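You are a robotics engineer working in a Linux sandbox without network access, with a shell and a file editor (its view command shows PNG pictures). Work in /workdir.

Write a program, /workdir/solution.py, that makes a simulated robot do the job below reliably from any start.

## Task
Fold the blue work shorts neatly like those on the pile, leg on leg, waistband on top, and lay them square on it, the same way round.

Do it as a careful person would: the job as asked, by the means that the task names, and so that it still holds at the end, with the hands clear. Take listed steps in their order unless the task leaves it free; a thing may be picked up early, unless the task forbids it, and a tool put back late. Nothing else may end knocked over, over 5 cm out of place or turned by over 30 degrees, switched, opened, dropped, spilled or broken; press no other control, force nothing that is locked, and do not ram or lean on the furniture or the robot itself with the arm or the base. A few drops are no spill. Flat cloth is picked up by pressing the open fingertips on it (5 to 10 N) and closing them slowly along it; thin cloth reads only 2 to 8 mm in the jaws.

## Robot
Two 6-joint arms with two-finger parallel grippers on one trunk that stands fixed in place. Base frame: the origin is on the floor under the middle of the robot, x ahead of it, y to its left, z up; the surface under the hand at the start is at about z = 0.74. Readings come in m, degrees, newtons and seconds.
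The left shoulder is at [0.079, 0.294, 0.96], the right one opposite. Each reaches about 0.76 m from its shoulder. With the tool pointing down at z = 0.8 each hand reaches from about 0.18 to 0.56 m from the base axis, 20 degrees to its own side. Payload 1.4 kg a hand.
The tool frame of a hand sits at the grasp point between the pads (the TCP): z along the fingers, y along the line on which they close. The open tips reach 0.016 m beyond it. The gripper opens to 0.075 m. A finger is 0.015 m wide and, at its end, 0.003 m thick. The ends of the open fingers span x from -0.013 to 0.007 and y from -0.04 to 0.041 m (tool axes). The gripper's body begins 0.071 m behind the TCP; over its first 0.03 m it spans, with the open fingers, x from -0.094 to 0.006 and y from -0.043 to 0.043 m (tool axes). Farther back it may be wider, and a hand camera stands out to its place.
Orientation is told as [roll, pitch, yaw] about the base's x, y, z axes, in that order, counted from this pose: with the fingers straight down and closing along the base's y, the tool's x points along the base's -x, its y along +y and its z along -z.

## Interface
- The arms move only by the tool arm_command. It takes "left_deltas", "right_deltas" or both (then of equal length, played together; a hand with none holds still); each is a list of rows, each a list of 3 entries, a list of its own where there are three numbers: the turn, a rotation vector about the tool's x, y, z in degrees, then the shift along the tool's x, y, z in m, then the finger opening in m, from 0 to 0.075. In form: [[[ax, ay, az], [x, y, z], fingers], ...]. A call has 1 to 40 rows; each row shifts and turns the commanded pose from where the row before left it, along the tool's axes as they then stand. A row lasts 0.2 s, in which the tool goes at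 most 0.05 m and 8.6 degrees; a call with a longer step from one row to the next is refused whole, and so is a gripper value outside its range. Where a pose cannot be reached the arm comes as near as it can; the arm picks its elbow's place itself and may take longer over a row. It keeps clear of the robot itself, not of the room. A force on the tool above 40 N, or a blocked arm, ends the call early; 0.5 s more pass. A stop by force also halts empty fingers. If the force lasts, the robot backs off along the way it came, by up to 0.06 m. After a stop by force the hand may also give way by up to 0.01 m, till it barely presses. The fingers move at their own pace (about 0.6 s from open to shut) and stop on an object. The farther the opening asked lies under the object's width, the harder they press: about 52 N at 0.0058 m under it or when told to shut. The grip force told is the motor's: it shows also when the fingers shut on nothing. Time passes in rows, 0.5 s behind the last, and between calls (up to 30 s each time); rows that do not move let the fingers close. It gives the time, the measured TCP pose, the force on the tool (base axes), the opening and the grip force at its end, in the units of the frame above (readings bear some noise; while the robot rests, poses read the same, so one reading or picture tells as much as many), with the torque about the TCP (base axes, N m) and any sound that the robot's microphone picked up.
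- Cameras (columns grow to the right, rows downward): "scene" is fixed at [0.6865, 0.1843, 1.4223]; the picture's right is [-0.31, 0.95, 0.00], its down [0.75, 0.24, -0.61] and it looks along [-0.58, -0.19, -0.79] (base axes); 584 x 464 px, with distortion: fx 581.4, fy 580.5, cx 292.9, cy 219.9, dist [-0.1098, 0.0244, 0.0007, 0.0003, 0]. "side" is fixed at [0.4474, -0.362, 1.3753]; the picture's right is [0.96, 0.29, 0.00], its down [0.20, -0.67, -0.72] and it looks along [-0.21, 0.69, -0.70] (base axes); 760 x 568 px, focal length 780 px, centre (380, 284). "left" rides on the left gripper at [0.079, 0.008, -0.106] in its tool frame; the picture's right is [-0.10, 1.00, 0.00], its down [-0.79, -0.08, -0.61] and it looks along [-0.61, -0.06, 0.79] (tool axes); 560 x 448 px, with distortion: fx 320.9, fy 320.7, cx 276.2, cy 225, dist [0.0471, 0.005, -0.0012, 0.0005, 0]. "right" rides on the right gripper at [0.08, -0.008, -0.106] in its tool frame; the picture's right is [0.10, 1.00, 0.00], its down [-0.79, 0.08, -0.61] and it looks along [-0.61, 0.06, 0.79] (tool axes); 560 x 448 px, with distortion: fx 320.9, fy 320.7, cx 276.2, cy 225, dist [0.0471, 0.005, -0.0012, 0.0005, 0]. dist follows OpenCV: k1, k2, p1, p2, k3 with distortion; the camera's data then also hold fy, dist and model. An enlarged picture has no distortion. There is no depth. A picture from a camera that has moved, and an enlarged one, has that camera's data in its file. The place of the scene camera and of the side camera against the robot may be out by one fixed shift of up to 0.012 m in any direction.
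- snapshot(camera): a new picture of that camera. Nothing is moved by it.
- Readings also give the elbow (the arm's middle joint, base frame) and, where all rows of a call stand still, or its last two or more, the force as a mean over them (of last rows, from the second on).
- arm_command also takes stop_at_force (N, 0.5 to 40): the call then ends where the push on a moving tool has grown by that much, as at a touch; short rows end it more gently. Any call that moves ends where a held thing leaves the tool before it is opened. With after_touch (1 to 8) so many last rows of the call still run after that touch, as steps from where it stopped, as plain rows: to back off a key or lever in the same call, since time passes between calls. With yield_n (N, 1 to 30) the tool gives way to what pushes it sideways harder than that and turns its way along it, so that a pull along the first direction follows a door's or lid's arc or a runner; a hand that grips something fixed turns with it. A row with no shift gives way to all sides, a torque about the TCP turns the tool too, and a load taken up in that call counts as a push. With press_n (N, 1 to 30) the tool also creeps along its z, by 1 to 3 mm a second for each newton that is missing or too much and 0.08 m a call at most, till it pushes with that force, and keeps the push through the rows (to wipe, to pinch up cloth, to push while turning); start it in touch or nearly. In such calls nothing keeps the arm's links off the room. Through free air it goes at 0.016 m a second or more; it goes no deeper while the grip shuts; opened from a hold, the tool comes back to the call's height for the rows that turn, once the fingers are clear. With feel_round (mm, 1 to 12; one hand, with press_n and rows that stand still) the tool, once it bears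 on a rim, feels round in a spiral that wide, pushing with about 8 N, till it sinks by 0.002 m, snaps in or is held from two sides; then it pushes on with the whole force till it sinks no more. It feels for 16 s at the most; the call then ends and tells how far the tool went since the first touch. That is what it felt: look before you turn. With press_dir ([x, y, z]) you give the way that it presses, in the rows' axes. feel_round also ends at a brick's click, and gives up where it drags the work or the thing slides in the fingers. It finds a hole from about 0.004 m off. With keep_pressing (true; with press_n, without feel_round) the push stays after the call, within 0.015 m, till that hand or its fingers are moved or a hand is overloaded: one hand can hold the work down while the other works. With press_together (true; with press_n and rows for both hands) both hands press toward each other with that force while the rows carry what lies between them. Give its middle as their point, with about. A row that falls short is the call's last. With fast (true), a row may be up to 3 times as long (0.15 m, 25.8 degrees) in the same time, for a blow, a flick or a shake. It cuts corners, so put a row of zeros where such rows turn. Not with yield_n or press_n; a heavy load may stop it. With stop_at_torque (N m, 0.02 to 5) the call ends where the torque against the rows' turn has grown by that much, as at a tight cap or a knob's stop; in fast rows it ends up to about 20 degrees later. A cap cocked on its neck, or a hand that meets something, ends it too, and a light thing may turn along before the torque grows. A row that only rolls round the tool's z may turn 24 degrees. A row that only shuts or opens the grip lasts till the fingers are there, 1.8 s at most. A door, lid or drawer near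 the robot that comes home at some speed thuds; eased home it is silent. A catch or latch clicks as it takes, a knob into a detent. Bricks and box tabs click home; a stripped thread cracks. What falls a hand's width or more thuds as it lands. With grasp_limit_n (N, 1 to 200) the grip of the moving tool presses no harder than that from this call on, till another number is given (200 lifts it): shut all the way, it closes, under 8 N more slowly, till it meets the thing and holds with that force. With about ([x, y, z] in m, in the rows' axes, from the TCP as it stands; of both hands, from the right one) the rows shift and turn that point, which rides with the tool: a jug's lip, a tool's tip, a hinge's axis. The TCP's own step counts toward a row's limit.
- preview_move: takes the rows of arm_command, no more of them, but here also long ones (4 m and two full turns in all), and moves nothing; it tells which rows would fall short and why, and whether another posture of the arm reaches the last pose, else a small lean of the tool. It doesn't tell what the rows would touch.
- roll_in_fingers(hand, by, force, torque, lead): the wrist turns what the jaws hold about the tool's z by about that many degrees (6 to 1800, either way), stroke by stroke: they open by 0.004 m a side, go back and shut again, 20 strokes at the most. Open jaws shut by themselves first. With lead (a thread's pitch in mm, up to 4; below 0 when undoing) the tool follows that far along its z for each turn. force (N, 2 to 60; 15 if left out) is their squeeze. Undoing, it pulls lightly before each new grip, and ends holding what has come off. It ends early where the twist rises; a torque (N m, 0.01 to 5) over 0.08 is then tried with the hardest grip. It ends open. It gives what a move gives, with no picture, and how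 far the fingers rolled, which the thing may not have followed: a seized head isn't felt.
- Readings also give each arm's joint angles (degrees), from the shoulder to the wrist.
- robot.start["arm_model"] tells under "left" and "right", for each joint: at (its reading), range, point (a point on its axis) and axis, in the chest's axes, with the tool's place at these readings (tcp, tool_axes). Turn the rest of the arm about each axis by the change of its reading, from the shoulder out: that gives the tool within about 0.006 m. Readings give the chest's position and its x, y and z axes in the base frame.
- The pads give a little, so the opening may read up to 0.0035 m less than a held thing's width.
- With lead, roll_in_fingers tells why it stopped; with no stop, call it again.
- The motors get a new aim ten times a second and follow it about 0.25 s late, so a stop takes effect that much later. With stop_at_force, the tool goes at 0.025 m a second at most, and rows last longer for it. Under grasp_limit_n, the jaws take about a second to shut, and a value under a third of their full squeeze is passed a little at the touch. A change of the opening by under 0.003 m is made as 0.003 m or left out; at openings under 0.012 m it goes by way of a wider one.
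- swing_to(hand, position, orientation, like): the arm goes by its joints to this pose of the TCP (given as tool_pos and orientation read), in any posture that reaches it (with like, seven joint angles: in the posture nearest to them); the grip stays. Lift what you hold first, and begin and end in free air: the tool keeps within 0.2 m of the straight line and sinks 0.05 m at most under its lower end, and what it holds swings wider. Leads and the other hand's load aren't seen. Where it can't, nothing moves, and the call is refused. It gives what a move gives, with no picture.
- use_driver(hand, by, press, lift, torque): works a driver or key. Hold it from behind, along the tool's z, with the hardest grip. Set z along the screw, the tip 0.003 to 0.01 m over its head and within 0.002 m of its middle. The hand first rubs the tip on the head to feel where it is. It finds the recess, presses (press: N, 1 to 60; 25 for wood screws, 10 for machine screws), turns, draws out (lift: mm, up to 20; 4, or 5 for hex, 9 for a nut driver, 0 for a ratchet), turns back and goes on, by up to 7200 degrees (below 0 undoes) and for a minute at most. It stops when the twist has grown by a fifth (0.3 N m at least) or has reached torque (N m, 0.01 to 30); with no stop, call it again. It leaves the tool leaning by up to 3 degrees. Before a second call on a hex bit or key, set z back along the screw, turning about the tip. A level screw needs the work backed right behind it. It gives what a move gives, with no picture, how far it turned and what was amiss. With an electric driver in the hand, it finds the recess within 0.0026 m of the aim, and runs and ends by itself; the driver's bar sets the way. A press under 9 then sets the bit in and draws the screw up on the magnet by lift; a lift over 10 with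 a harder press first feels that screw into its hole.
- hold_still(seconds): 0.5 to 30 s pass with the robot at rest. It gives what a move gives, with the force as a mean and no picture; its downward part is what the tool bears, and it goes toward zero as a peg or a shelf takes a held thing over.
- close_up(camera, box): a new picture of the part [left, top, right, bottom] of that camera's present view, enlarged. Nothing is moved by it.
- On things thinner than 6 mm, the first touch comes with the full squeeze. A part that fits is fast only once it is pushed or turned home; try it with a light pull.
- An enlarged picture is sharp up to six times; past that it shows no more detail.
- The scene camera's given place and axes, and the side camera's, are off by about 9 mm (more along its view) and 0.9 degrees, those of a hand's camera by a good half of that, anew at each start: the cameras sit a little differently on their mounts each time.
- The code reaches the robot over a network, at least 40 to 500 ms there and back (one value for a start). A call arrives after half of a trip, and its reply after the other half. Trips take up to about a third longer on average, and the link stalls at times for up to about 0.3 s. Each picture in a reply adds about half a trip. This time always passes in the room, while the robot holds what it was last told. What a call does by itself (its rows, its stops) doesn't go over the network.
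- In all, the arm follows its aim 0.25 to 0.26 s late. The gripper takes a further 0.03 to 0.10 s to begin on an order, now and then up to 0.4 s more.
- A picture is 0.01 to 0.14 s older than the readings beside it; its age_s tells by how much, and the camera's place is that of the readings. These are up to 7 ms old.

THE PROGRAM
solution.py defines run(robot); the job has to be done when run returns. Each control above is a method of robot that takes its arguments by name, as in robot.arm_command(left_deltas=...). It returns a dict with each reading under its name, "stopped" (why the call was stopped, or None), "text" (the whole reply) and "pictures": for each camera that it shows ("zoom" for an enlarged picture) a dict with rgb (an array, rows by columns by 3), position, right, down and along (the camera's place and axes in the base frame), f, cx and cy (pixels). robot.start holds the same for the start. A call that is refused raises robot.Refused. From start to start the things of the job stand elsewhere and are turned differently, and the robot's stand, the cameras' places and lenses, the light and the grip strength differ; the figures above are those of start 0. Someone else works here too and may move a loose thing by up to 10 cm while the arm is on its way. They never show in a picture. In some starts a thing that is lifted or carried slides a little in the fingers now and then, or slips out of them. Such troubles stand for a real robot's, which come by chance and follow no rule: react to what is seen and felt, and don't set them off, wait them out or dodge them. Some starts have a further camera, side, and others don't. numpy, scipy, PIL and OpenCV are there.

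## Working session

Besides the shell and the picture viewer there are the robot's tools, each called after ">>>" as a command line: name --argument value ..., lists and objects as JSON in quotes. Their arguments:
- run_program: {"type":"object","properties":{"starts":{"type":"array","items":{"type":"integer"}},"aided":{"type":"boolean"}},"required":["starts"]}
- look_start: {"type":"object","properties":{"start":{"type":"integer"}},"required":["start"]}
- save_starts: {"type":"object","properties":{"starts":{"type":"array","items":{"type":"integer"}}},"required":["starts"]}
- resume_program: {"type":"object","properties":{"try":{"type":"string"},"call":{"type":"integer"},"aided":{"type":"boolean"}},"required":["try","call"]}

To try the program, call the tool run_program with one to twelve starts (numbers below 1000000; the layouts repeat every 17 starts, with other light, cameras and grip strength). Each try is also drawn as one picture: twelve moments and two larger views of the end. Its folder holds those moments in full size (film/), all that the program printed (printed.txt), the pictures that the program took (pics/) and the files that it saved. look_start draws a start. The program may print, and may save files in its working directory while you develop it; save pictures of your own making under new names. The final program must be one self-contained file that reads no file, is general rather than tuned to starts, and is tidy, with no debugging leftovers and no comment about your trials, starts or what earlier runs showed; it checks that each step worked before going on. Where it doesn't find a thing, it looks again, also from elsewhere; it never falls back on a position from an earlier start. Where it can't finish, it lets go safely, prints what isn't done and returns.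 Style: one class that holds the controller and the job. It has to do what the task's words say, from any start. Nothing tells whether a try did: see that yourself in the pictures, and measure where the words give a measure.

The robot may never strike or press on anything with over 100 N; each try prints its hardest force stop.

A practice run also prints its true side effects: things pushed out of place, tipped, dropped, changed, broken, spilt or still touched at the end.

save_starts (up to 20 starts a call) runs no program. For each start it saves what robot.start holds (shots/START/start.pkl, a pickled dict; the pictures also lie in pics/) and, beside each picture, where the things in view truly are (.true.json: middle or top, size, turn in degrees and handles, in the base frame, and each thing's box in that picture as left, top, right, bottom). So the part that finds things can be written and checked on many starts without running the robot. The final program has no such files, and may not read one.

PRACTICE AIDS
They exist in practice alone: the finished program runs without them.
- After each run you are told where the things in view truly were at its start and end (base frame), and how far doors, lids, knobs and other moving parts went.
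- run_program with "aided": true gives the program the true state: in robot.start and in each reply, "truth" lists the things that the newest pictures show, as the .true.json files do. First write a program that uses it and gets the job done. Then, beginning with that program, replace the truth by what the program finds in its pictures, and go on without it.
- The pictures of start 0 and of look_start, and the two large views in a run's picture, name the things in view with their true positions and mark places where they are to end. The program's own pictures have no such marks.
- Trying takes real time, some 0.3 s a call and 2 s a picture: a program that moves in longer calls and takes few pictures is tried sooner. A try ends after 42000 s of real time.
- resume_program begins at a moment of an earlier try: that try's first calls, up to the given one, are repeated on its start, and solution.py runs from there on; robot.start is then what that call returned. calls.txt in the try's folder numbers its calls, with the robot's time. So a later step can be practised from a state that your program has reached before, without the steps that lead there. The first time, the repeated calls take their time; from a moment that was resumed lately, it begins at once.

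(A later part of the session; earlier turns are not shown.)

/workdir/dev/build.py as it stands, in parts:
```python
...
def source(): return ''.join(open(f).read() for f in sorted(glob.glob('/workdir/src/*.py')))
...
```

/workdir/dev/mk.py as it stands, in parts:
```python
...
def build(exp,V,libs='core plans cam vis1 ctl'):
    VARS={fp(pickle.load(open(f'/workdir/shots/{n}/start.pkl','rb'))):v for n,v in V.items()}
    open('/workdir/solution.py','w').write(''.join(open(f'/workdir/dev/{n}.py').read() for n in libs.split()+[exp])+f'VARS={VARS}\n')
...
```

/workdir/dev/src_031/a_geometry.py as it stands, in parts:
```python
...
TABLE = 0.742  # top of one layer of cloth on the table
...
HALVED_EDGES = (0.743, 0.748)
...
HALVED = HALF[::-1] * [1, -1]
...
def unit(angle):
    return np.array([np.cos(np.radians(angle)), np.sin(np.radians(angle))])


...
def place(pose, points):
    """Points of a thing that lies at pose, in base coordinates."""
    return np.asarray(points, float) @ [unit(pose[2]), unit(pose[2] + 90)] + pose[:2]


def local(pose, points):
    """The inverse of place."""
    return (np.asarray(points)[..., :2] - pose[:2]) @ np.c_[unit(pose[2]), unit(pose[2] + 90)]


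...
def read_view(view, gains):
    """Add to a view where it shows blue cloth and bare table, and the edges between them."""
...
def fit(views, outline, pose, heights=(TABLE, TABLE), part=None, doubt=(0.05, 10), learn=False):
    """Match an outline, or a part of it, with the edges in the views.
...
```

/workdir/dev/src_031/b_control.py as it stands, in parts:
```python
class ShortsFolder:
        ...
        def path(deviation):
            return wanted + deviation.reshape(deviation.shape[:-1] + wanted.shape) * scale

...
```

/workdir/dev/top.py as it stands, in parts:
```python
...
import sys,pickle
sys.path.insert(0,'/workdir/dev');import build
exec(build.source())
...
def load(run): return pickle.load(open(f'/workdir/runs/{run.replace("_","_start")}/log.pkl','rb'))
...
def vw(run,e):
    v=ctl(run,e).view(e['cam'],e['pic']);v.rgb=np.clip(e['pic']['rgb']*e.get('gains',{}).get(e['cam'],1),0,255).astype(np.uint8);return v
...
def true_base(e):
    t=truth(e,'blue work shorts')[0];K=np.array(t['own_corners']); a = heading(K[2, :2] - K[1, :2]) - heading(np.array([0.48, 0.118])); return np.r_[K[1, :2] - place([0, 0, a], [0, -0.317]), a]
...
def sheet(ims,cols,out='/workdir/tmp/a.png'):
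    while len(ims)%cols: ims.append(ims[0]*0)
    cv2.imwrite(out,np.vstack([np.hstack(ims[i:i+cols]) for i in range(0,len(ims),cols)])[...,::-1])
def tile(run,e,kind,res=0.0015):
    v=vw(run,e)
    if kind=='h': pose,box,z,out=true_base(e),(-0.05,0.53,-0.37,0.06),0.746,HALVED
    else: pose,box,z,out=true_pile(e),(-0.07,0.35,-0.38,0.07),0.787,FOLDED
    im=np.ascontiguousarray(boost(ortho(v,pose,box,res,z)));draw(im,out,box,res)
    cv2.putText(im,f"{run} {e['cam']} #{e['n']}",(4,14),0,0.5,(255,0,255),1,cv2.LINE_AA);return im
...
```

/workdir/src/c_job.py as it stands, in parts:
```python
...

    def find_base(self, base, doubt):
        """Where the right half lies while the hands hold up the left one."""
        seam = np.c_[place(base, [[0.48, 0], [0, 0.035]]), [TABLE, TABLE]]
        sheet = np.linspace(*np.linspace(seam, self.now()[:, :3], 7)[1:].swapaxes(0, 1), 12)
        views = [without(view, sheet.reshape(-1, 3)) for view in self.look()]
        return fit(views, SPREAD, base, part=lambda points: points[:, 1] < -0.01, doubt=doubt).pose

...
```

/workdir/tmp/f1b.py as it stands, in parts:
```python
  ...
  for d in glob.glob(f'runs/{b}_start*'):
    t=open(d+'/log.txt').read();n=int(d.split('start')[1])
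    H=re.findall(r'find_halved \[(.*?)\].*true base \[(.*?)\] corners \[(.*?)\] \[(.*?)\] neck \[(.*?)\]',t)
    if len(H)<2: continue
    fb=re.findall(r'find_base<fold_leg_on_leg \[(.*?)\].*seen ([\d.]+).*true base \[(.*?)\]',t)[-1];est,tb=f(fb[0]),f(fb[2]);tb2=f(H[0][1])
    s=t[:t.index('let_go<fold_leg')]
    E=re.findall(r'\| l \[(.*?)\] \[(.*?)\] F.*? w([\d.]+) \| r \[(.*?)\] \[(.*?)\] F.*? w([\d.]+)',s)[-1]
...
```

>>> run_program --starts '[253,244,203,222,234,249,221,240,247,250,252,241]' --aided true

```text
start 253: the program ran to its end; ended at 140 s after 105 calls; force stops 0; side effects: none; picture: runs/033_start253/film.png
truly, at the start (base frame, m): blue work shorts middle [0.433, -0.01, 0.743], its own corners (two of the hem, then the upper outer ends) [[0.195, 0.307, 0.746], [0.195, -0.327, 0.746], [0.675, -0.208, 0.747], [0.674, 0.185, 0.751]], the middle of its top edge [0.675, -0.01, 0.742], 100% lying open; folded blue shorts middle [0.33, -0.514, 0.764], turned -93.0 degrees; folded blue shorts middle [0.336, -0.509, 0.748], turned -96.0 degrees; yellow duster middle [0.342, 0.458, 0.756], its own corners [[0.371, 0.43, 0.743], [0.343, 0.324, 0.741], [0.268, 0.476, 0.766], [0.403, 0.557, 0.741]], 28% lying open
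truly, at the end (base frame, m): blue work shorts middle [0.472, -0.067, 0.745], its own corners (two of the hem, then the upper outer ends) [[0.288, -0.274, 0.756], [0.278, -0.303, 0.742], [0.719, -0.08, 0.745], [0.708, -0.049, 0.766]], the middle of its top edge [0.674, 0.112, 0.742], 53% lying open; folded blue shorts middle [0.33, -0.514, 0.764], turned -93.0 degrees; folded blue shorts middle [0.336, -0.509, 0.748], turned -96.0 degrees; yellow duster middle [0.342, 0.458, 0.756], its own corners [[0.371, 0.43, 0.743], [0.343, 0.324, 0.741], [0.268, 0.476, 0.766], [0.403, 0.557, 0.741]], 28% lying open
{} t=139 true base [ 0.207  0.006 13.013] corners [ 0.016 -0.291] [ 0.476 -0.166] neck [ 0.479 -0.002] top 0.769

start 244: the program ran to its end; ended at 180 s after 126 calls; force stops 0; side effects: none; picture: runs/033_start244/film.png
truly, at the start (base frame, m): blue work shorts middle [0.533, 0.09, 0.743], its own corners (two of the hem, then the upper outer ends) [[0.295, 0.407, 0.746], [0.295, -0.227, 0.746], [0.775, -0.108, 0.747], [0.774, 0.285, 0.751]], the middle of its top edge [0.775, 0.09, 0.742], 100% lying open; yellow duster middle [0.442, 0.558, 0.756], its own corners [[0.471, 0.53, 0.743], [0.443, 0.424, 0.741], [0.368, 0.576, 0.766], [0.503, 0.657, 0.741]], 28% lying open; folded blue shorts middle [0.426, -0.422, 0.764], turned -90.0 degrees; folded blue shorts middle [0.431, -0.416, 0.748], turned -93.0 degrees
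truly, at the end (base frame, m): blue work shorts middle [0.502, 0.016, 0.746], its own corners (two of the hem, then the upper outer ends) [[0.361, -0.218, 0.762], [0.335, -0.236, 0.743], [0.739, 0.047, 0.744], [0.738, 0.06, 0.767]], the middle of its top edge [0.668, 0.229, 0.749], 51% lying open; folded blue shorts middle [0.426, -0.422, 0.764], turned -90.0 degrees; folded blue shorts middle [0.431, -0.416, 0.748], turned -93.0 degrees; yellow duster middle [0.442, 0.558, 0.756], its own corners [[0.471, 0.53, 0.743], [0.443, 0.424, 0.741], [0.368, 0.576, 0.766], [0.503, 0.657, 0.741]], 28% lying open
{} t=178 true base [ 0.22  0.06 21.2 ] corners [ 0.031 -0.31 ] [ 0.483 -0.187] neck [ 0.479 -0.004] top 0.774

start 203: the program ran to its end; ended at 127 s after 101 calls; force stops 0; side effects: none; picture: runs/033_start203/film.png
truly, at the start (base frame, m): blue work shorts middle [0.433, -0.01, 0.743], its own corners (two of the hem, then the upper outer ends) [[0.195, 0.307, 0.746], [0.195, -0.327, 0.746], [0.675, -0.208, 0.747], [0.674, 0.185, 0.751]], the middle of its top edge [0.675, -0.01, 0.742], 100% lying open; yellow duster middle [0.342, 0.458, 0.756], its own corners [[0.371, 0.43, 0.743], [0.343, 0.324, 0.741], [0.268, 0.476, 0.766], [0.403, 0.557, 0.741]], 28% lying open; folded blue shorts middle [0.345, -0.505, 0.764], turned -88.0 degrees; folded blue shorts middle [0.35, -0.498, 0.748], turned -91.0 degrees
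truly, at the end (base frame, m): blue work shorts middle [0.471, -0.057, 0.745], its own corners (two of the hem, then the upper outer ends) [[0.288, -0.27, 0.76], [0.277, -0.288, 0.742], [0.716, -0.068, 0.746], [0.703, -0.044, 0.77]], the middle of its top edge [0.676, 0.122, 0.743], 52% lying open; folded blue shorts middle [0.345, -0.505, 0.764], turned -88.0 degrees; folded blue shorts middle [0.35, -0.498, 0.748], turned -91.0 degrees; yellow duster middle [0.342, 0.458, 0.756], its own corners [[0.371, 0.43, 0.743], [0.343, 0.324, 0.741], [0.268, 0.476, 0.766], [0.403, 0.557, 0.741]], 28% lying open
{} t=126 true base [ 0.207  0.021 12.806] corners [ 0.015 -0.302] [ 0.469 -0.173] neck [ 0.48  -0.006] top 0.771

start 222: the program ran to its end; ended at 153 s after 104 calls; force stops 0; side effects: none; picture: runs/033_start222/film.png
truly, at the start (base frame, m): blue work shorts middle [0.433, -0.11, 0.743], its own corners (two of the hem, then the upper outer ends) [[0.195, 0.207, 0.746], [0.195, -0.427, 0.746], [0.675, -0.308, 0.747], [0.674, 0.085, 0.751]], the middle of its top edge [0.675, -0.11, 0.742], 100% lying open; yellow duster middle [0.342, 0.358, 0.756], its own corners [[0.371, 0.33, 0.743], [0.343, 0.224, 0.741], [0.268, 0.376, 0.766], [0.403, 0.457, 0.741]], 28% lying open; folded blue shorts middle [0.328, -0.615, 0.764], turned -89.0 degrees; folded blue shorts middle [0.333, -0.609, 0.748], turned -91.0 degrees
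truly, at the end (base frame, m): blue work shorts middle [0.488, -0.063, 0.745], its own corners (two of the hem, then the upper outer ends) [[0.339, -0.296, 0.749], [0.329, -0.318, 0.742], [0.735, -0.04, 0.745], [0.713, -0.021, 0.772]], the middle of its top edge [0.666, 0.145, 0.745], 52% lying open; yellow duster middle [0.342, 0.358, 0.756], its own corners [[0.371, 0.33, 0.743], [0.343, 0.224, 0.741], [0.268, 0.376, 0.766], [0.403, 0.457, 0.741]], 28% lying open; folded blue shorts middle [0.328, -0.615, 0.764], turned -89.0 degrees; folded blue shorts middle [0.333, -0.609, 0.748], turned -91.0 degrees
{} t=151 true base [ 0.218 -0.021 20.589] corners [ 0.017 -0.3  ] [ 0.464 -0.174] neck [ 0.478 -0.002] top 0.772

start 234: the program ran to its end; ended at 150 s after 116 calls; force stops 0; side effects: none; picture: runs/033_start234/film.png
truly, at the start (base frame, m): blue work shorts middle [0.483, -0.11, 0.743], its own corners (two of the hem, then the upper outer ends) [[0.245, 0.207, 0.746], [0.245, -0.427, 0.746], [0.725, -0.308, 0.747], [0.724, 0.085, 0.751]], the middle of its top edge [0.725, -0.11, 0.742], 100% lying open; yellow duster middle [0.392, 0.358, 0.756], its own corners [[0.421, 0.33, 0.743], [0.393, 0.224, 0.741], [0.318, 0.376, 0.766], [0.453, 0.457, 0.741]], 28% lying open; folded blue shorts middle [0.425, -0.615, 0.764], turned -86.0 degrees; folded blue shorts middle [0.43, -0.609, 0.748], turned -89.0 degrees
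truly, at the end (base frame, m): blue work shorts middle [0.498, -0.071, 0.745], its own corners (two of the hem, then the upper outer ends) [[0.355, -0.305, 0.762], [0.336, -0.33, 0.743], [0.743, -0.05, 0.745], [0.733, -0.017, 0.768]], the middle of its top edge [0.673, 0.133, 0.742], 53% lying open; yellow duster middle [0.392, 0.358, 0.756], its own corners [[0.421, 0.33, 0.743], [0.393, 0.224, 0.741], [0.318, 0.376, 0.766], [0.453, 0.457, 0.741]], 28% lying open; folded blue shorts middle [0.425, -0.615, 0.764], turned -86.0 degrees; folded blue shorts middle [0.43, -0.609, 0.748], turned -89.0 degrees
{} t=148 true base [ 0.224 -0.033 20.715] corners [ 0.027 -0.3  ] [ 0.482 -0.165] neck [ 0.479 -0.003] top 0.770

start 249: the program ran to its end; ended at 112 s after 98 calls; force stops 0; side effects: none; picture: runs/033_start249/film.png
truly, at the start (base frame, m): blue work shorts middle [0.433, -0.01, 0.743], its own corners (two of the hem, then the upper outer ends) [[0.195, 0.307, 0.746], [0.195, -0.327, 0.746], [0.675, -0.208, 0.747], [0.674, 0.185, 0.751]], the middle of its top edge [0.675, -0.01, 0.742], 100% lying open; yellow duster middle [0.342, 0.458, 0.756], its own corners [[0.371, 0.43, 0.743], [0.343, 0.324, 0.741], [0.268, 0.476, 0.766], [0.403, 0.557, 0.741]], 28% lying open; folded blue shorts middle [0.394, -0.508, 0.764], turned -94.0 degrees; folded blue shorts middle [0.4, -0.502, 0.748], turned -97.0 degrees
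truly, at the end (base frame, m): blue work shorts middle [0.468, -0.053, 0.745], its own corners (two of the hem, then the upper outer ends) [[0.289, -0.273, 0.752], [0.28, -0.292, 0.742], [0.715, -0.058, 0.745], [0.699, -0.035, 0.768]], the middle of its top edge [0.665, 0.134, 0.744], 53% lying open; folded blue shorts middle [0.394, -0.508, 0.764], turned -94.0 degrees; yellow duster middle [0.342, 0.458, 0.756], its own corners [[0.371, 0.43, 0.743], [0.343, 0.324, 0.741], [0.268, 0.476, 0.766], [0.403, 0.557, 0.741]], 28% lying open; folded blue shorts middle [0.4, -0.502, 0.748], turned -97.0 degrees
{} t=112 true base [ 0.201  0.015 14.466] corners [ 0.013 -0.301] [ 0.47  -0.173] neck [ 0.479 -0.001] top 0.773

start 221: the program ran to its end; ended at 129 s after 106 calls; force stops 0; side effects: none; picture: runs/033_start221/film.png
truly, at the start (base frame, m): blue work shorts middle [0.433, 0.09, 0.743], its own corners (two of the hem, then the upper outer ends) [[0.195, 0.407, 0.746], [0.195, -0.227, 0.746], [0.675, -0.108, 0.747], [0.674, 0.285, 0.751]], the middle of its top edge [0.675, 0.09, 0.742], 100% lying open; yellow duster middle [0.342, 0.558, 0.756], its own corners [[0.371, 0.53, 0.743], [0.343, 0.424, 0.741], [0.268, 0.576, 0.766], [0.403, 0.657, 0.741]], 28% lying open; folded blue shorts middle [0.419, -0.413, 0.764], turned -84.0 degrees; folded blue shorts middle [0.424, -0.407, 0.748], turned -87.0 degrees
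truly, at the end (base frame, m): blue work shorts middle [0.437, -0.038, 0.745], its own corners (two of the hem, then the upper outer ends) [[0.217, -0.207, 0.764], [0.204, -0.23, 0.743], [0.677, -0.094, 0.745], [0.663, -0.064, 0.773]], the middle of its top edge [0.67, 0.104, 0.744], 52% lying open; folded blue shorts middle [0.419, -0.413, 0.764], turned -84.0 degrees; folded blue shorts middle [0.424, -0.407, 0.748], turned -87.0 degrees
{} t=129 true base [0.192 0.087 2.23 ] corners [ 0.014 -0.295] [ 0.465 -0.169] neck [ 0.479 -0.001] top 0.774

start 240: the program ran to its end; ended at 137 s after 104 calls; force stops 0; side effects: none; picture: runs/033_start240/film.png
truly, at the start (base frame, m): blue work shorts middle [0.433, -0.01, 0.743], its own corners (two of the hem, then the upper outer ends) [[0.195, 0.307, 0.746], [0.195, -0.327, 0.746], [0.675, -0.208, 0.747], [0.674, 0.185, 0.751]], the middle of its top edge [0.675, -0.01, 0.742], 100% lying open; yellow duster middle [0.342, 0.458, 0.756], its own corners [[0.371, 0.43, 0.743], [0.343, 0.324, 0.741], [0.268, 0.476, 0.766], [0.403, 0.557, 0.741]], 28% lying open; folded blue shorts middle [0.365, -0.507, 0.764], turned -89.0 degrees; folded blue shorts middle [0.37, -0.5, 0.748], turned -92.0 degrees
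truly, at the end (base frame, m): blue work shorts middle [0.468, -0.059, 0.745], its own corners (two of the hem, then the upper outer ends) [[0.295, -0.273, 0.762], [0.269, -0.289, 0.743], [0.714, -0.076, 0.745], [0.7, -0.044, 0.768]], the middle of its top edge [0.675, 0.116, 0.742], 53% lying open; folded blue shorts middle [0.365, -0.507, 0.764], turned -89.0 degrees; folded blue shorts middle [0.37, -0.5, 0.748], turned -92.0 degrees; yellow duster middle [0.342, 0.458, 0.756], its own corners [[0.371, 0.43, 0.743], [0.343, 0.324, 0.741], [0.268, 0.476, 0.766], [0.403, 0.557, 0.741]], 28% lying open
{} t=136 true base [ 0.204  0.021 11.767] corners [ 0.029 -0.307] [ 0.472 -0.165] neck [ 0.48  -0.003] top 0.771

start 247: the program ran to its end; ended at 168 s after 105 calls; force stops 0; side effects: none; picture: runs/033_start247/film.png
truly, at the start (base frame, m): blue work shorts middle [0.483, 0.09, 0.743], its own corners (two of the hem, then the upper outer ends) [[0.245, 0.407, 0.746], [0.245, -0.227, 0.746], [0.725, -0.108, 0.747], [0.724, 0.285, 0.751]], the middle of its top edge [0.725, 0.09, 0.742], 100% lying open; yellow duster middle [0.392, 0.558, 0.756], its own corners [[0.421, 0.53, 0.743], [0.393, 0.424, 0.741], [0.318, 0.576, 0.766], [0.453, 0.657, 0.741]], 28% lying open; folded blue shorts middle [0.404, -0.414, 0.764], turned -85.0 degrees; folded blue shorts middle [0.409, -0.408, 0.748], turned -88.0 degrees
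truly, at the end (base frame, m): blue work shorts middle [0.47, -0.037, 0.745], its own corners (two of the hem, then the upper outer ends) [[0.261, -0.233, 0.761], [0.255, -0.236, 0.743], [0.717, -0.062, 0.744], [0.697, -0.064, 0.768]], the middle of its top edge [0.689, 0.124, 0.757], 50% lying open; folded blue shorts middle [0.404, -0.414, 0.764], turned -85.0 degrees; folded blue shorts middle [0.409, -0.408, 0.748], turned -88.0 degrees
{} t=166 true base [0.217 0.079 6.826] corners [ 0.006 -0.315] [ 0.459 -0.199] neck [ 0.474 -0.011] top 0.772

start 250: the program ran to its end; ended at 137 s after 104 calls; force stops 0; side effects: none; picture: runs/033_start250/film.png
truly, at the start (base frame, m): blue work shorts middle [0.433, -0.06, 0.743], its own corners (two of the hem, then the upper outer ends) [[0.195, 0.257, 0.746], [0.195, -0.377, 0.746], [0.675, -0.258, 0.747], [0.674, 0.135, 0.751]], the middle of its top edge [0.675, -0.06, 0.742], 100% lying open; yellow duster middle [0.342, 0.408, 0.756], its own corners [[0.371, 0.38, 0.743], [0.343, 0.274, 0.741], [0.268, 0.426, 0.766], [0.403, 0.507, 0.741]], 28% lying open
truly, at the end (base frame, m): blue work shorts middle [0.482, -0.057, 0.745], its own corners (two of the hem, then the upper outer ends) [[0.318, -0.278, 0.761], [0.3, -0.301, 0.743], [0.729, -0.061, 0.745], [0.712, -0.028, 0.767]], the middle of its top edge [0.678, 0.13, 0.742], 53% lying open; yellow duster middle [0.342, 0.408, 0.756], its own corners [[0.371, 0.38, 0.743], [0.343, 0.274, 0.741], [0.268, 0.426, 0.766], [0.403, 0.507, 0.741]], 28% lying open; folded blue shorts middle [0.331, -0.569, 0.764], turned -86.0 degrees; folded blue shorts middle [0.336, -0.563, 0.748], turned -89.0 degrees
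{} t=136 true base [ 0.216  0.005 15.413] corners [ 0.023 -0.3  ] [ 0.47  -0.163] neck [ 0.479 -0.002] top 0.769

start 252: the program ran to its end; ended at 138 s after 99 calls; force stops 0; side effects: none; picture: runs/033_start252/film.png
truly, at the start (base frame, m): blue work shorts middle [0.433, -0.06, 0.743], its own corners (two of the hem, then the upper outer ends) [[0.195, 0.257, 0.746], [0.195, -0.377, 0.746], [0.675, -0.258, 0.747], [0.674, 0.135, 0.751]], the middle of its top edge [0.675, -0.06, 0.742], 100% lying open; yellow duster middle [0.342, 0.408, 0.756], its own corners [[0.371, 0.38, 0.743], [0.343, 0.274, 0.741], [0.268, 0.426, 0.766], [0.403, 0.507, 0.741]], 28% lying open
truly, at the end (base frame, m): blue work shorts middle [0.479, -0.06, 0.745], its own corners (two of the hem, then the upper outer ends) [[0.313, -0.282, 0.751], [0.299, -0.307, 0.743], [0.726, -0.061, 0.745], [0.713, -0.027, 0.767]], the middle of its top edge [0.671, 0.129, 0.742], 54% lying open; yellow duster middle [0.342, 0.408, 0.756], its own corners [[0.371, 0.38, 0.743], [0.343, 0.274, 0.741], [0.268, 0.426, 0.766], [0.403, 0.507, 0.741]], 28% lying open; folded blue shorts middle [0.382, -0.551, 0.764], turned -85.0 degrees; folded blue shorts middle [0.387, -0.545, 0.748], turned -87.0 degrees
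{} t=137 true base [ 0.211 -0.002 16.135] corners [ 0.02  -0.297] [ 0.476 -0.163] neck [ 0.479 -0.002] top 0.769

start 241: the program ran to its end; ended at 148 s after 94 calls; force stops 0; side effects: none; picture: runs/033_start241/film.png
truly, at the start (base frame, m): blue work shorts middle [0.433, -0.01, 0.743], its own corners (two of the hem, then the upper outer ends) [[0.195, 0.307, 0.746], [0.195, -0.327, 0.746], [0.675, -0.208, 0.747], [0.674, 0.185, 0.751]], the middle of its top edge [0.675, -0.01, 0.742], 100% lying open; folded blue shorts middle [0.329, -0.509, 0.764], turned -86.0 degrees; folded blue shorts middle [0.334, -0.503, 0.748], turned -89.0 degrees; yellow duster middle [0.342, 0.458, 0.756], its own corners [[0.371, 0.43, 0.743], [0.343, 0.324, 0.741], [0.268, 0.476, 0.766], [0.403, 0.557, 0.741]], 28% lying open
truly, at the end (base frame, m): blue work shorts middle [0.467, -0.045, 0.745], its own corners (two of the hem, then the upper outer ends) [[0.292, -0.268, 0.758], [0.283, -0.286, 0.743], [0.715, -0.047, 0.745], [0.697, -0.02, 0.771]], the middle of its top edge [0.663, 0.145, 0.744], 53% lying open; folded blue shorts middle [0.329, -0.509, 0.764], turned -86.0 degrees; yellow duster middle [0.342, 0.458, 0.756], its own corners [[0.371, 0.43, 0.743], [0.343, 0.324, 0.741], [0.268, 0.476, 0.766], [0.403, 0.557, 0.741]], 28% lying open; folded blue shorts middle [0.334, -0.503, 0.748], turned -89.0 degrees
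{} t=146 true base [ 0.2    0.02  15.142] corners [ 0.013 -0.302] [ 0.469 -0.168] neck [ 0.479 -0.   ] top 0.773
```

```bash
cd /workdir; cat > tmp/lagan.py <<'E'
import sys,re,glob,numpy as np
sys.path.insert(0,'dev');import build;exec(build.source())
f=lambda s:np.array(s.replace(',',' ').split(),float)
for d in sorted(glob.glob(f'runs/{sys.argv[1]}_start*')):
    t=open(d+'/log.txt').read();n=int(d.split('start')[1])
    fb=re.findall(r'find_base<fold_leg_on_leg \[(.*?)\].*seen ([\d.]+).*true base \[(.*?)\]',t)[-1];est,tb=f(fb[0]),f(fb[2])
    H=re.findall(r'find_halved \[(.*?)\].*true base \[(.*?)\] corners \[(.*?)\] \[(.*?)\] neck \[(.*?)\]',t)
    Ls=re.findall(r'lag<draw_level \[(.*?)\].*seen ([\d.]+).*true base \[(.*?)\]',t)
    s=t[t.rindex('find_base'):t.index('let_go<fold_leg')]
    E=re.findall(r'\| l \[(.*?)\] \[(.*?)\] F\[(.*?)\] w([\d.]+) \| r \[(.*?)\] \[(.*?)\] F\[(.*?)\] w([\d.]+)',s)
    G=re.findall(r'gather<take .*\| r .*? w([\d.]+)',t)[-1]
    print(n,'L%-2d'%(n%17),'w%.1f'%(1000*float(G)),'berr %2.0f'%(1000*local(tb,place(est,[0.085,0]))[1]),'lag',' '.join('%3.0f/%3.0f(%s)'%(1000*local(est,place(f(l[0]),[0.085,0]))[1],1000*local(f(l[2]),place(f(l[0]),[0.085,0]))[1],l[1]) for l in Ls).ljust(45),
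      'R',' '.join('%.0f'%(1000*local(est,f(e[4]))[1]) for e in E).ljust(15),'L',' '.join('%.0f'%(1000*local(est,f(e[0]))[1]) for e in E).ljust(15),'base mv %2.0f'%(1000*local(tb,place(f(H[0][1]),[0.2,-0.2]))[1]+200),
      '| hem %3.0f %3.0f waist %3.0f %3.0f'%(1000*f(H[0][2])[1]+317,1000*f(H[1][2])[1]+317,1000*f(H[0][3])[1]+198,1000*f(H[1][3])[1]+198))
E
python3 tmp/lagan.py 033; OMP_NUM_THREADS=1 python3 dev/top.py h 0.0017 6 033 203,221,222,234,240,241,244,247,249,250,252,253 find_halved:right:1
```

```text
203 L16 w5.9 berr  2 lag   8/ 11(0.89)   5/ 10(0.92)                   R -228 -234       L -145 -153       base mv -8 | hem  96  15 waist  32  25
221 L0  w4.6 berr  3 lag   6/  9(1.00)                                 R -220            L -141            base mv -2 | hem 122  22 waist  41  29
222 L1  w4.6 berr -3 lag  19/ 17(1.00)   7/  8(1.00)   2/  3(1.00)     R -239 -256 -262  L -143 -158 -164  base mv -10 | hem  55  17 waist  26  24
234 L13 w4.4 berr  2 lag  11/ 13(1.00)   7/ 11(1.00)   3/  8(1.00)     R -238 -249 -256  L -145 -157 -164  base mv -9 | hem  60  17 waist  37  33
240 L2  w4.4 berr -0 lag  13/ 14(1.00)   9/ 11(1.00)   1/  4(1.00)     R -231 -244 -253  L -143 -156 -163  base mv -9 | hem  97  10 waist  38  33
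241 L3  w3.5 berr -2 lag   4/  3(1.00)                                 R -227            L -145            base mv -1 | hem  96  15 waist  37  30
244 L6  w4.2 berr  1 lag  12/ 12(0.89)   8/  9(0.83)   2/  3(0.97)     R -226 -237 -243  L -146 -154 -160  base mv -1 | hem  78   7 waist  19  11
247 L9  w7.2 berr -7 lag   1/ -6(1.00)                                 R -229            L -142            base mv -2 | hem  88   2 waist  11  -1
249 L11 w4.6 berr  2 lag  11/ 13(1.00)   4/  9(1.00)                   R -228 -238       L -142 -152       base mv -5 | hem 115  16 waist  35  25
250 L12 w4.4 berr -5 lag  14/  9(1.00)  11/  6(1.00)   2/  1(1.00)     R -230 -243 -253  L -142 -153 -165  base mv -11 | hem  43  17 waist  37  35
252 L14 w4.2 berr  8 lag   7/ 14(1.00)   6/ 14(1.00)                   R -229 -235       L -143 -149       base mv -3 | hem 121  20 waist  41  35
253 L15 w5.1 berr  3 lag  20/ 23(1.00)  13/ 19(1.00)   2/ 18(1.00)     R -226 -245 -257  L -145 -161 -172  base mv -17 | hem  60  26 waist  35  32
```

View /workdir/tmp/a.png

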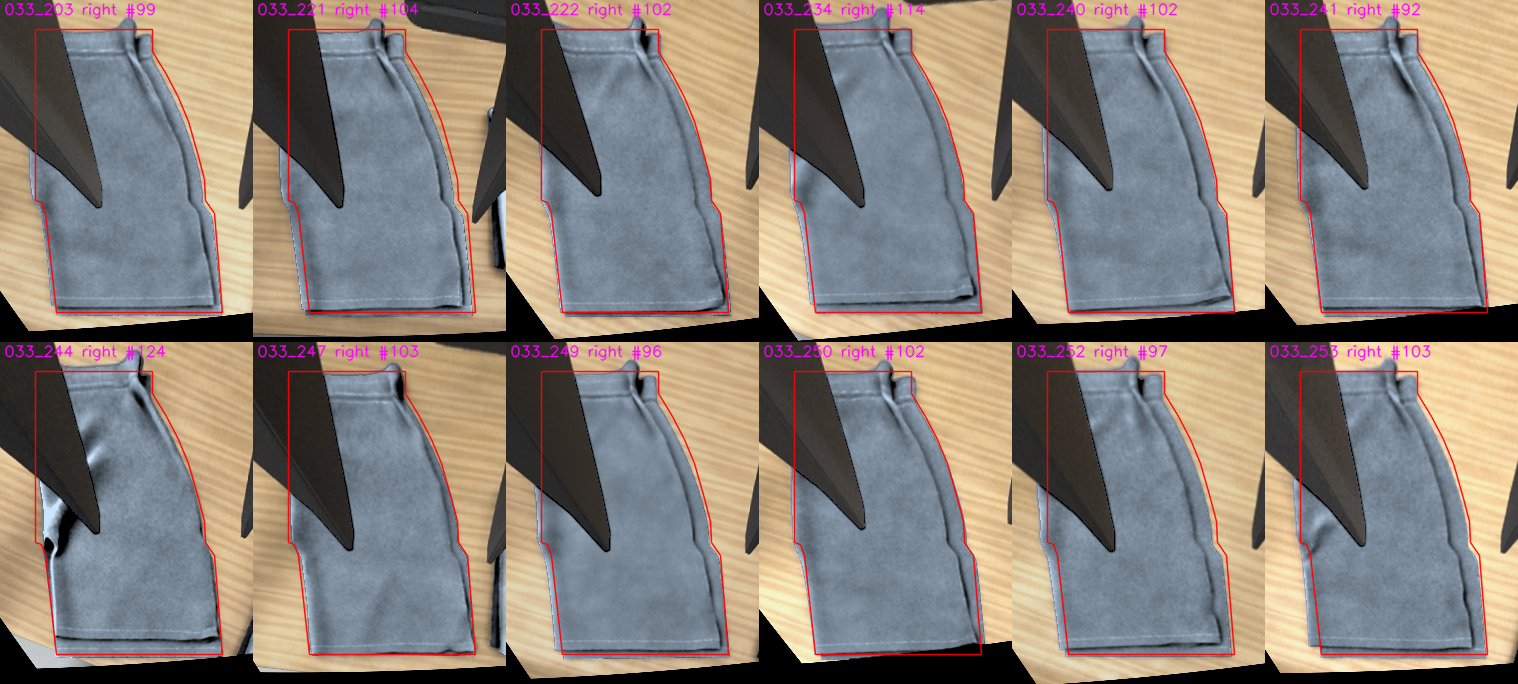

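```bash
cd /workdir; sed -n 28,60p runs/032_start1039/calls.txt | cut -c1-170; cat dev/halfpic.py | head -30
```

```text
28 34.1 s snapshot
29 34.3 s snapshot
30 34.5 s snapshot
31 36.1 s arm_command
32 37.4 s arm_command
33 40.5 s arm_command
34 41.9 s arm_command
35 43.5 s arm_command
36 47.5 s arm_command
37 47.6 s snapshot
38 47.8 s snapshot
39 47.9 s snapshot
40 48.1 s snapshot
41 49.6 s arm_command
42 50.8 s arm_command
43 52.0 s arm_command
44 54.1 s arm_command
45 56.5 s arm_command
46 56.7 s snapshot
47 56.8 s snapshot
48 57.0 s snapshot
49 57.2 s snapshot
50 61.5 s arm_command
51 61.6 s snapshot
52 61.8 s snapshot
53 61.9 s snapshot
54 62.1 s snapshot
55 65.1 s arm_command
56 66.8 s arm_command
57 68.2 s arm_command
58 72.3 s arm_command
59 72.4 s snapshot
60 72.6 s snapshot
import sys,glob,json,numpy as np,cv2
sys.path.insert(0,'dev')
from top import boost,sheet
ims=[]
for run in sys.argv[1:]:
    F=sorted(glob.glob(f'runs/{run.replace("_","_start")}/pics/*_right.png'));P=[json.load(open(f[:-4]+'.json')) for f in F]
    # the two looks at the halved shorts: camera high, heading along x
    idx=[i for i,p in enumerate(P) if i>7 and p['position'][2]>1.05 and abs(p['right'][1])>0.75][:2]
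    for i in idx:
        im=np.ascontiguousarray(cv2.imread(F[i])[...,::-1]);im=np.ascontiguousarray(boost(im)[60:400,110:460])
        cv2.putText(im,run+' '+F[i].split('/')[-1],(4,14),0,0.5,(255,0,255),1);ims.append(im)
sheet(ims,4)
```

```bash
cd /workdir; OMP_NUM_THREADS=1 python3 dev/halfpic.py 031_1024 032_1039 032_1040 032_1044 032_1043 032_1046
```

```text
(no output)
```

View /workdir/tmp/a.png

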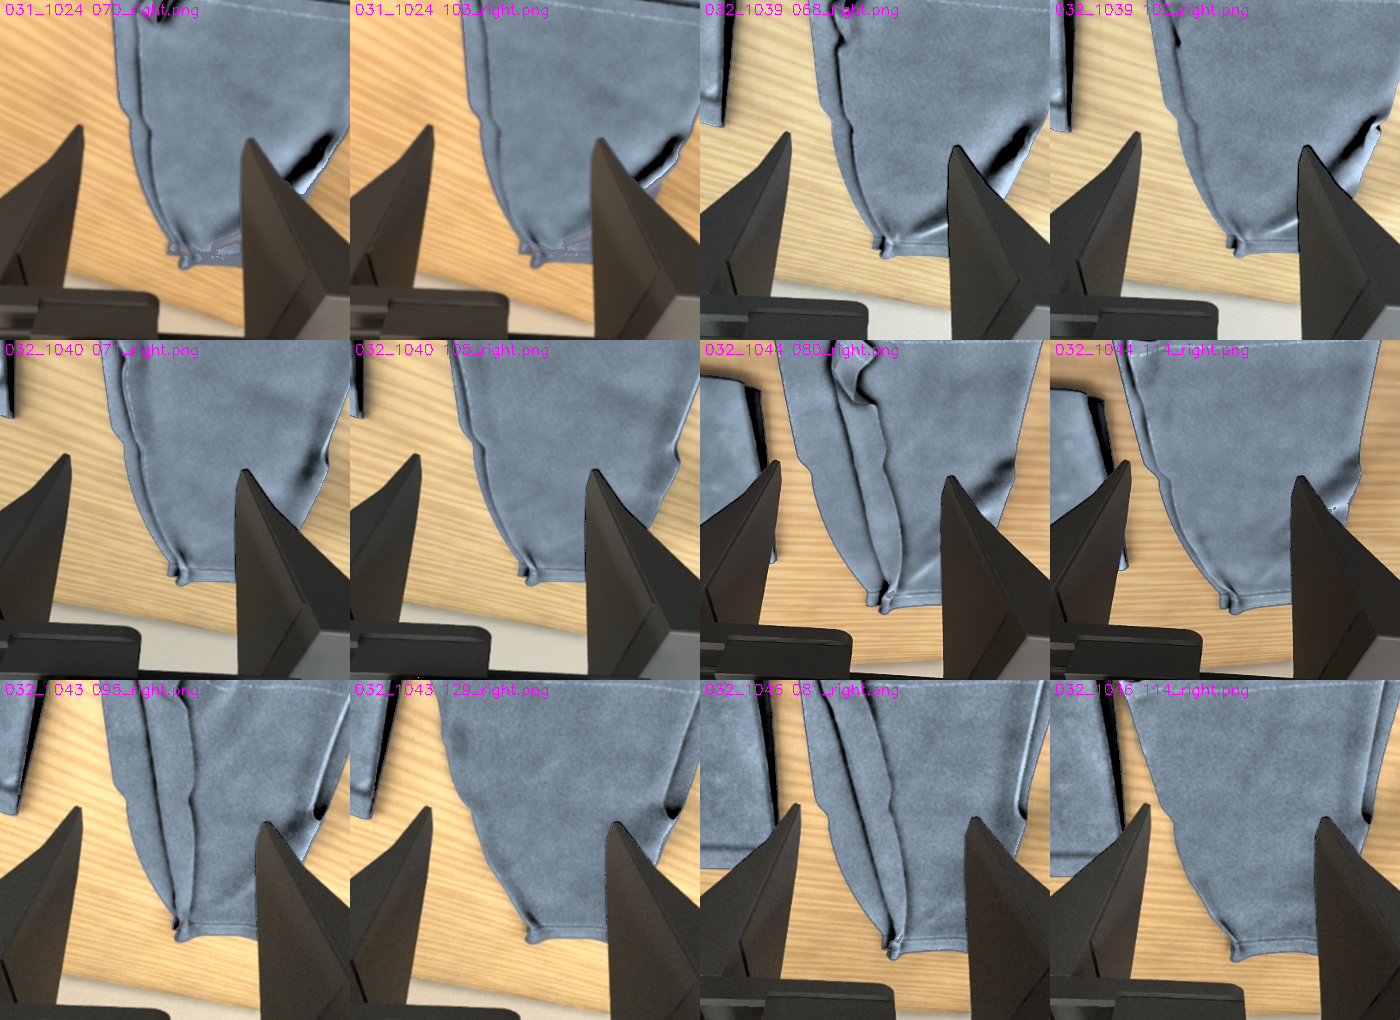

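```bash
cd /workdir; cat > tmp/lag2.py <<'E'
import sys,re
sys.path.insert(0,'/workdir/dev')
from top import *
f=lambda s:np.array(s.replace(',',' ').split(),float)
def inseam(p): return (np.abs(p[:,0]-0.085)<0.07)&(p[:,1]>-0.04)
def outer(p): return (p[:,1]<-0.05)
def crease(p): return (np.abs(p[:,0]-0.39)<0.08)&(p[:,1]>-0.01)
def crease2(p): return (np.abs(p[:,0]-0.26)<0.05)&(p[:,1]>-0.01)
ims=[]
for n in sys.argv[2].split(','):
    run=sys.argv[1]+'_'+n;L=load(run);t=open(f'runs/{run.replace("_","_start")}/log.txt').read()
    est=f(re.findall(r'find_base<fold_leg_on_leg \[(.*?)\]',t)[-1])
    H=re.findall(r'find_halved \[(.*?)\].*true base \[(.*?)\] corners \[(.*?)\] \[(.*?)\] neck \[(.*?)\]',t)
    E=[e for e in L if e['tag'].startswith('lag')];out=''
    for k in sorted({0,len(E)//4-1}):
        V=[read_view(vw(run,e),e['gains'][e['cam']]) for e in E[4*k:4*k+4]];tb=true_base(E[4*k+3])
        o=fit(V,HALVED,est,(TABLE,TABLE),outer,(0.015,3));g=o.pose+np.r_[0.012*unit(est[2]+90),0]
        i=fit(V,HALVED,g,HALVED_EDGES,inseam,(0.025,3));c=fit(V,HALVED,g,(0.748,0.755),crease,(0.025,3));c2=fit(V,HALVED,g,(0.748,0.755),crease2,(0.025,3))
        m=lambda a,b,p:1000*(local(a,place(b,p))[1]-p[1])
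        out+=' | oerr %3.0f %3.0f (%.2f) in %3.0f/%3.0f (%.2f) mid %3.0f/%3.0f cr %3.0f/%3.0f (%.2f)'%(m(tb,o.pose,[.085,-.3]),m(tb,o.pose,[.39,-.2]),o.seen,m(o.pose,i.pose,[.085,0]),m(tb,i.pose,[.085,0]),i.seen,m(o.pose,c2.pose,[.26,0]),m(tb,c2.pose,[.26,0]),m(o.pose,c.pose,[.39,0]),m(tb,c.pose,[.39,0]),c.seen)
    print(n,out.ljust(140),'| hem %3.0f waist %3.0f'%(1000*f(H[1][2])[1]+317,1000*f(H[1][3])[1]+198))
    if len(ims)<12:
        for e in E[2:4]: ims.append(tile(run,e,'h',0.0018))
sheet(ims,6)
E
OMP_NUM_THREADS=1 python3 tmp/lag2.py 033 244,247,253,250,221,222,203,234,240,241,249,252
```

```text
244  | oerr  -2  -3 (0.73) in  14/ 12 (0.86) mid  17/ 14 cr  -3/ -6 (0.72) | oerr  -1  -1 (0.57) in   5/  4 (0.92) mid  14/ 13 cr  -4/ -5 (0.75) | hem   7 waist  11
247  | oerr  -1  -9 (0.86) in  -4/ -6 (1.00) mid  -3/ -9 cr   3/ -6 (1.00)                                                                       | hem   2 waist  -1
253  | oerr   2   1 (0.76) in  21/ 23 (1.00) mid   1/  2 cr   0/  1 (0.23) | oerr   0  -1 (0.75) in  19/ 19 (1.00) mid   4/  4 cr  -1/ -2 (0.55) | hem  26 waist  32
250  | oerr  -6  -5 (0.80) in  14/  8 (1.00) mid   9/  3 cr   7/  2 (0.53) | oerr  -6  -4 (0.76) in   9/  3 (1.00) mid   5/  0 cr   5/  1 (0.60) | hem  17 waist  35
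221  | oerr   3   0 (0.63) in   6/ 10 (1.00) mid   4/  6 cr   8/  8 (0.62)                                                                       | hem  22 waist  29
222  | oerr  -4  -4 (0.71) in  21/ 16 (1.00) mid  12/  8 cr   6/  2 (0.38) | oerr  -4  -2 (0.69) in   9/  5 (1.00) mid  22/ 19 cr   4/  2 (0.38) | hem  17 waist  24
203  | oerr   1   4 (0.94) in   9/ 11 (0.89) mid  -0/  3 cr   2/  6 (0.38) | oerr   1   3 (0.96) in   8/  9 (0.97) mid   0/  2 cr   1/  4 (0.30) | hem  15 waist  25
234  | oerr  -1  -0 (0.85) in  14/ 13 (1.00) mid -10/-10 cr  -1/ -1 (0.35) | oerr  -1   1 (0.82) in  10/  9 (1.00) mid -11/-11 cr   1/  3 (0.55) | hem  17 waist  33
240  | oerr   0   0 (0.88) in  15/ 15 (1.00) mid   3/  3 cr   5/  5 (1.00) | oerr  -0   1 (0.89) in   7/  6 (1.00) mid   4/  4 cr   2/  4 (1.00) | hem  10 waist  33
241  | oerr  -2  -1 (0.79) in   5/  4 (1.00) mid  10/  8 cr   3/  2 (0.70)                                                                       | hem  15 waist  30
249  | oerr   0   2 (0.68) in  13/ 14 (1.00) mid  -0/  1 cr   3/  5 (0.90) | oerr  -1   4 (0.63) in  10/ 10 (1.00) mid  -3/ -1 cr  -1/  4 (0.90) | hem  16 waist  25
252  | oerr   4   8 (0.81) in  10/ 14 (1.00) mid  35/ 41 cr   4/ 12 (0.60) | oerr   4   8 (0.78) in  10/ 14 (1.00) mid  31/ 37 cr   4/ 12 (0.47) | hem  20 waist  35
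```

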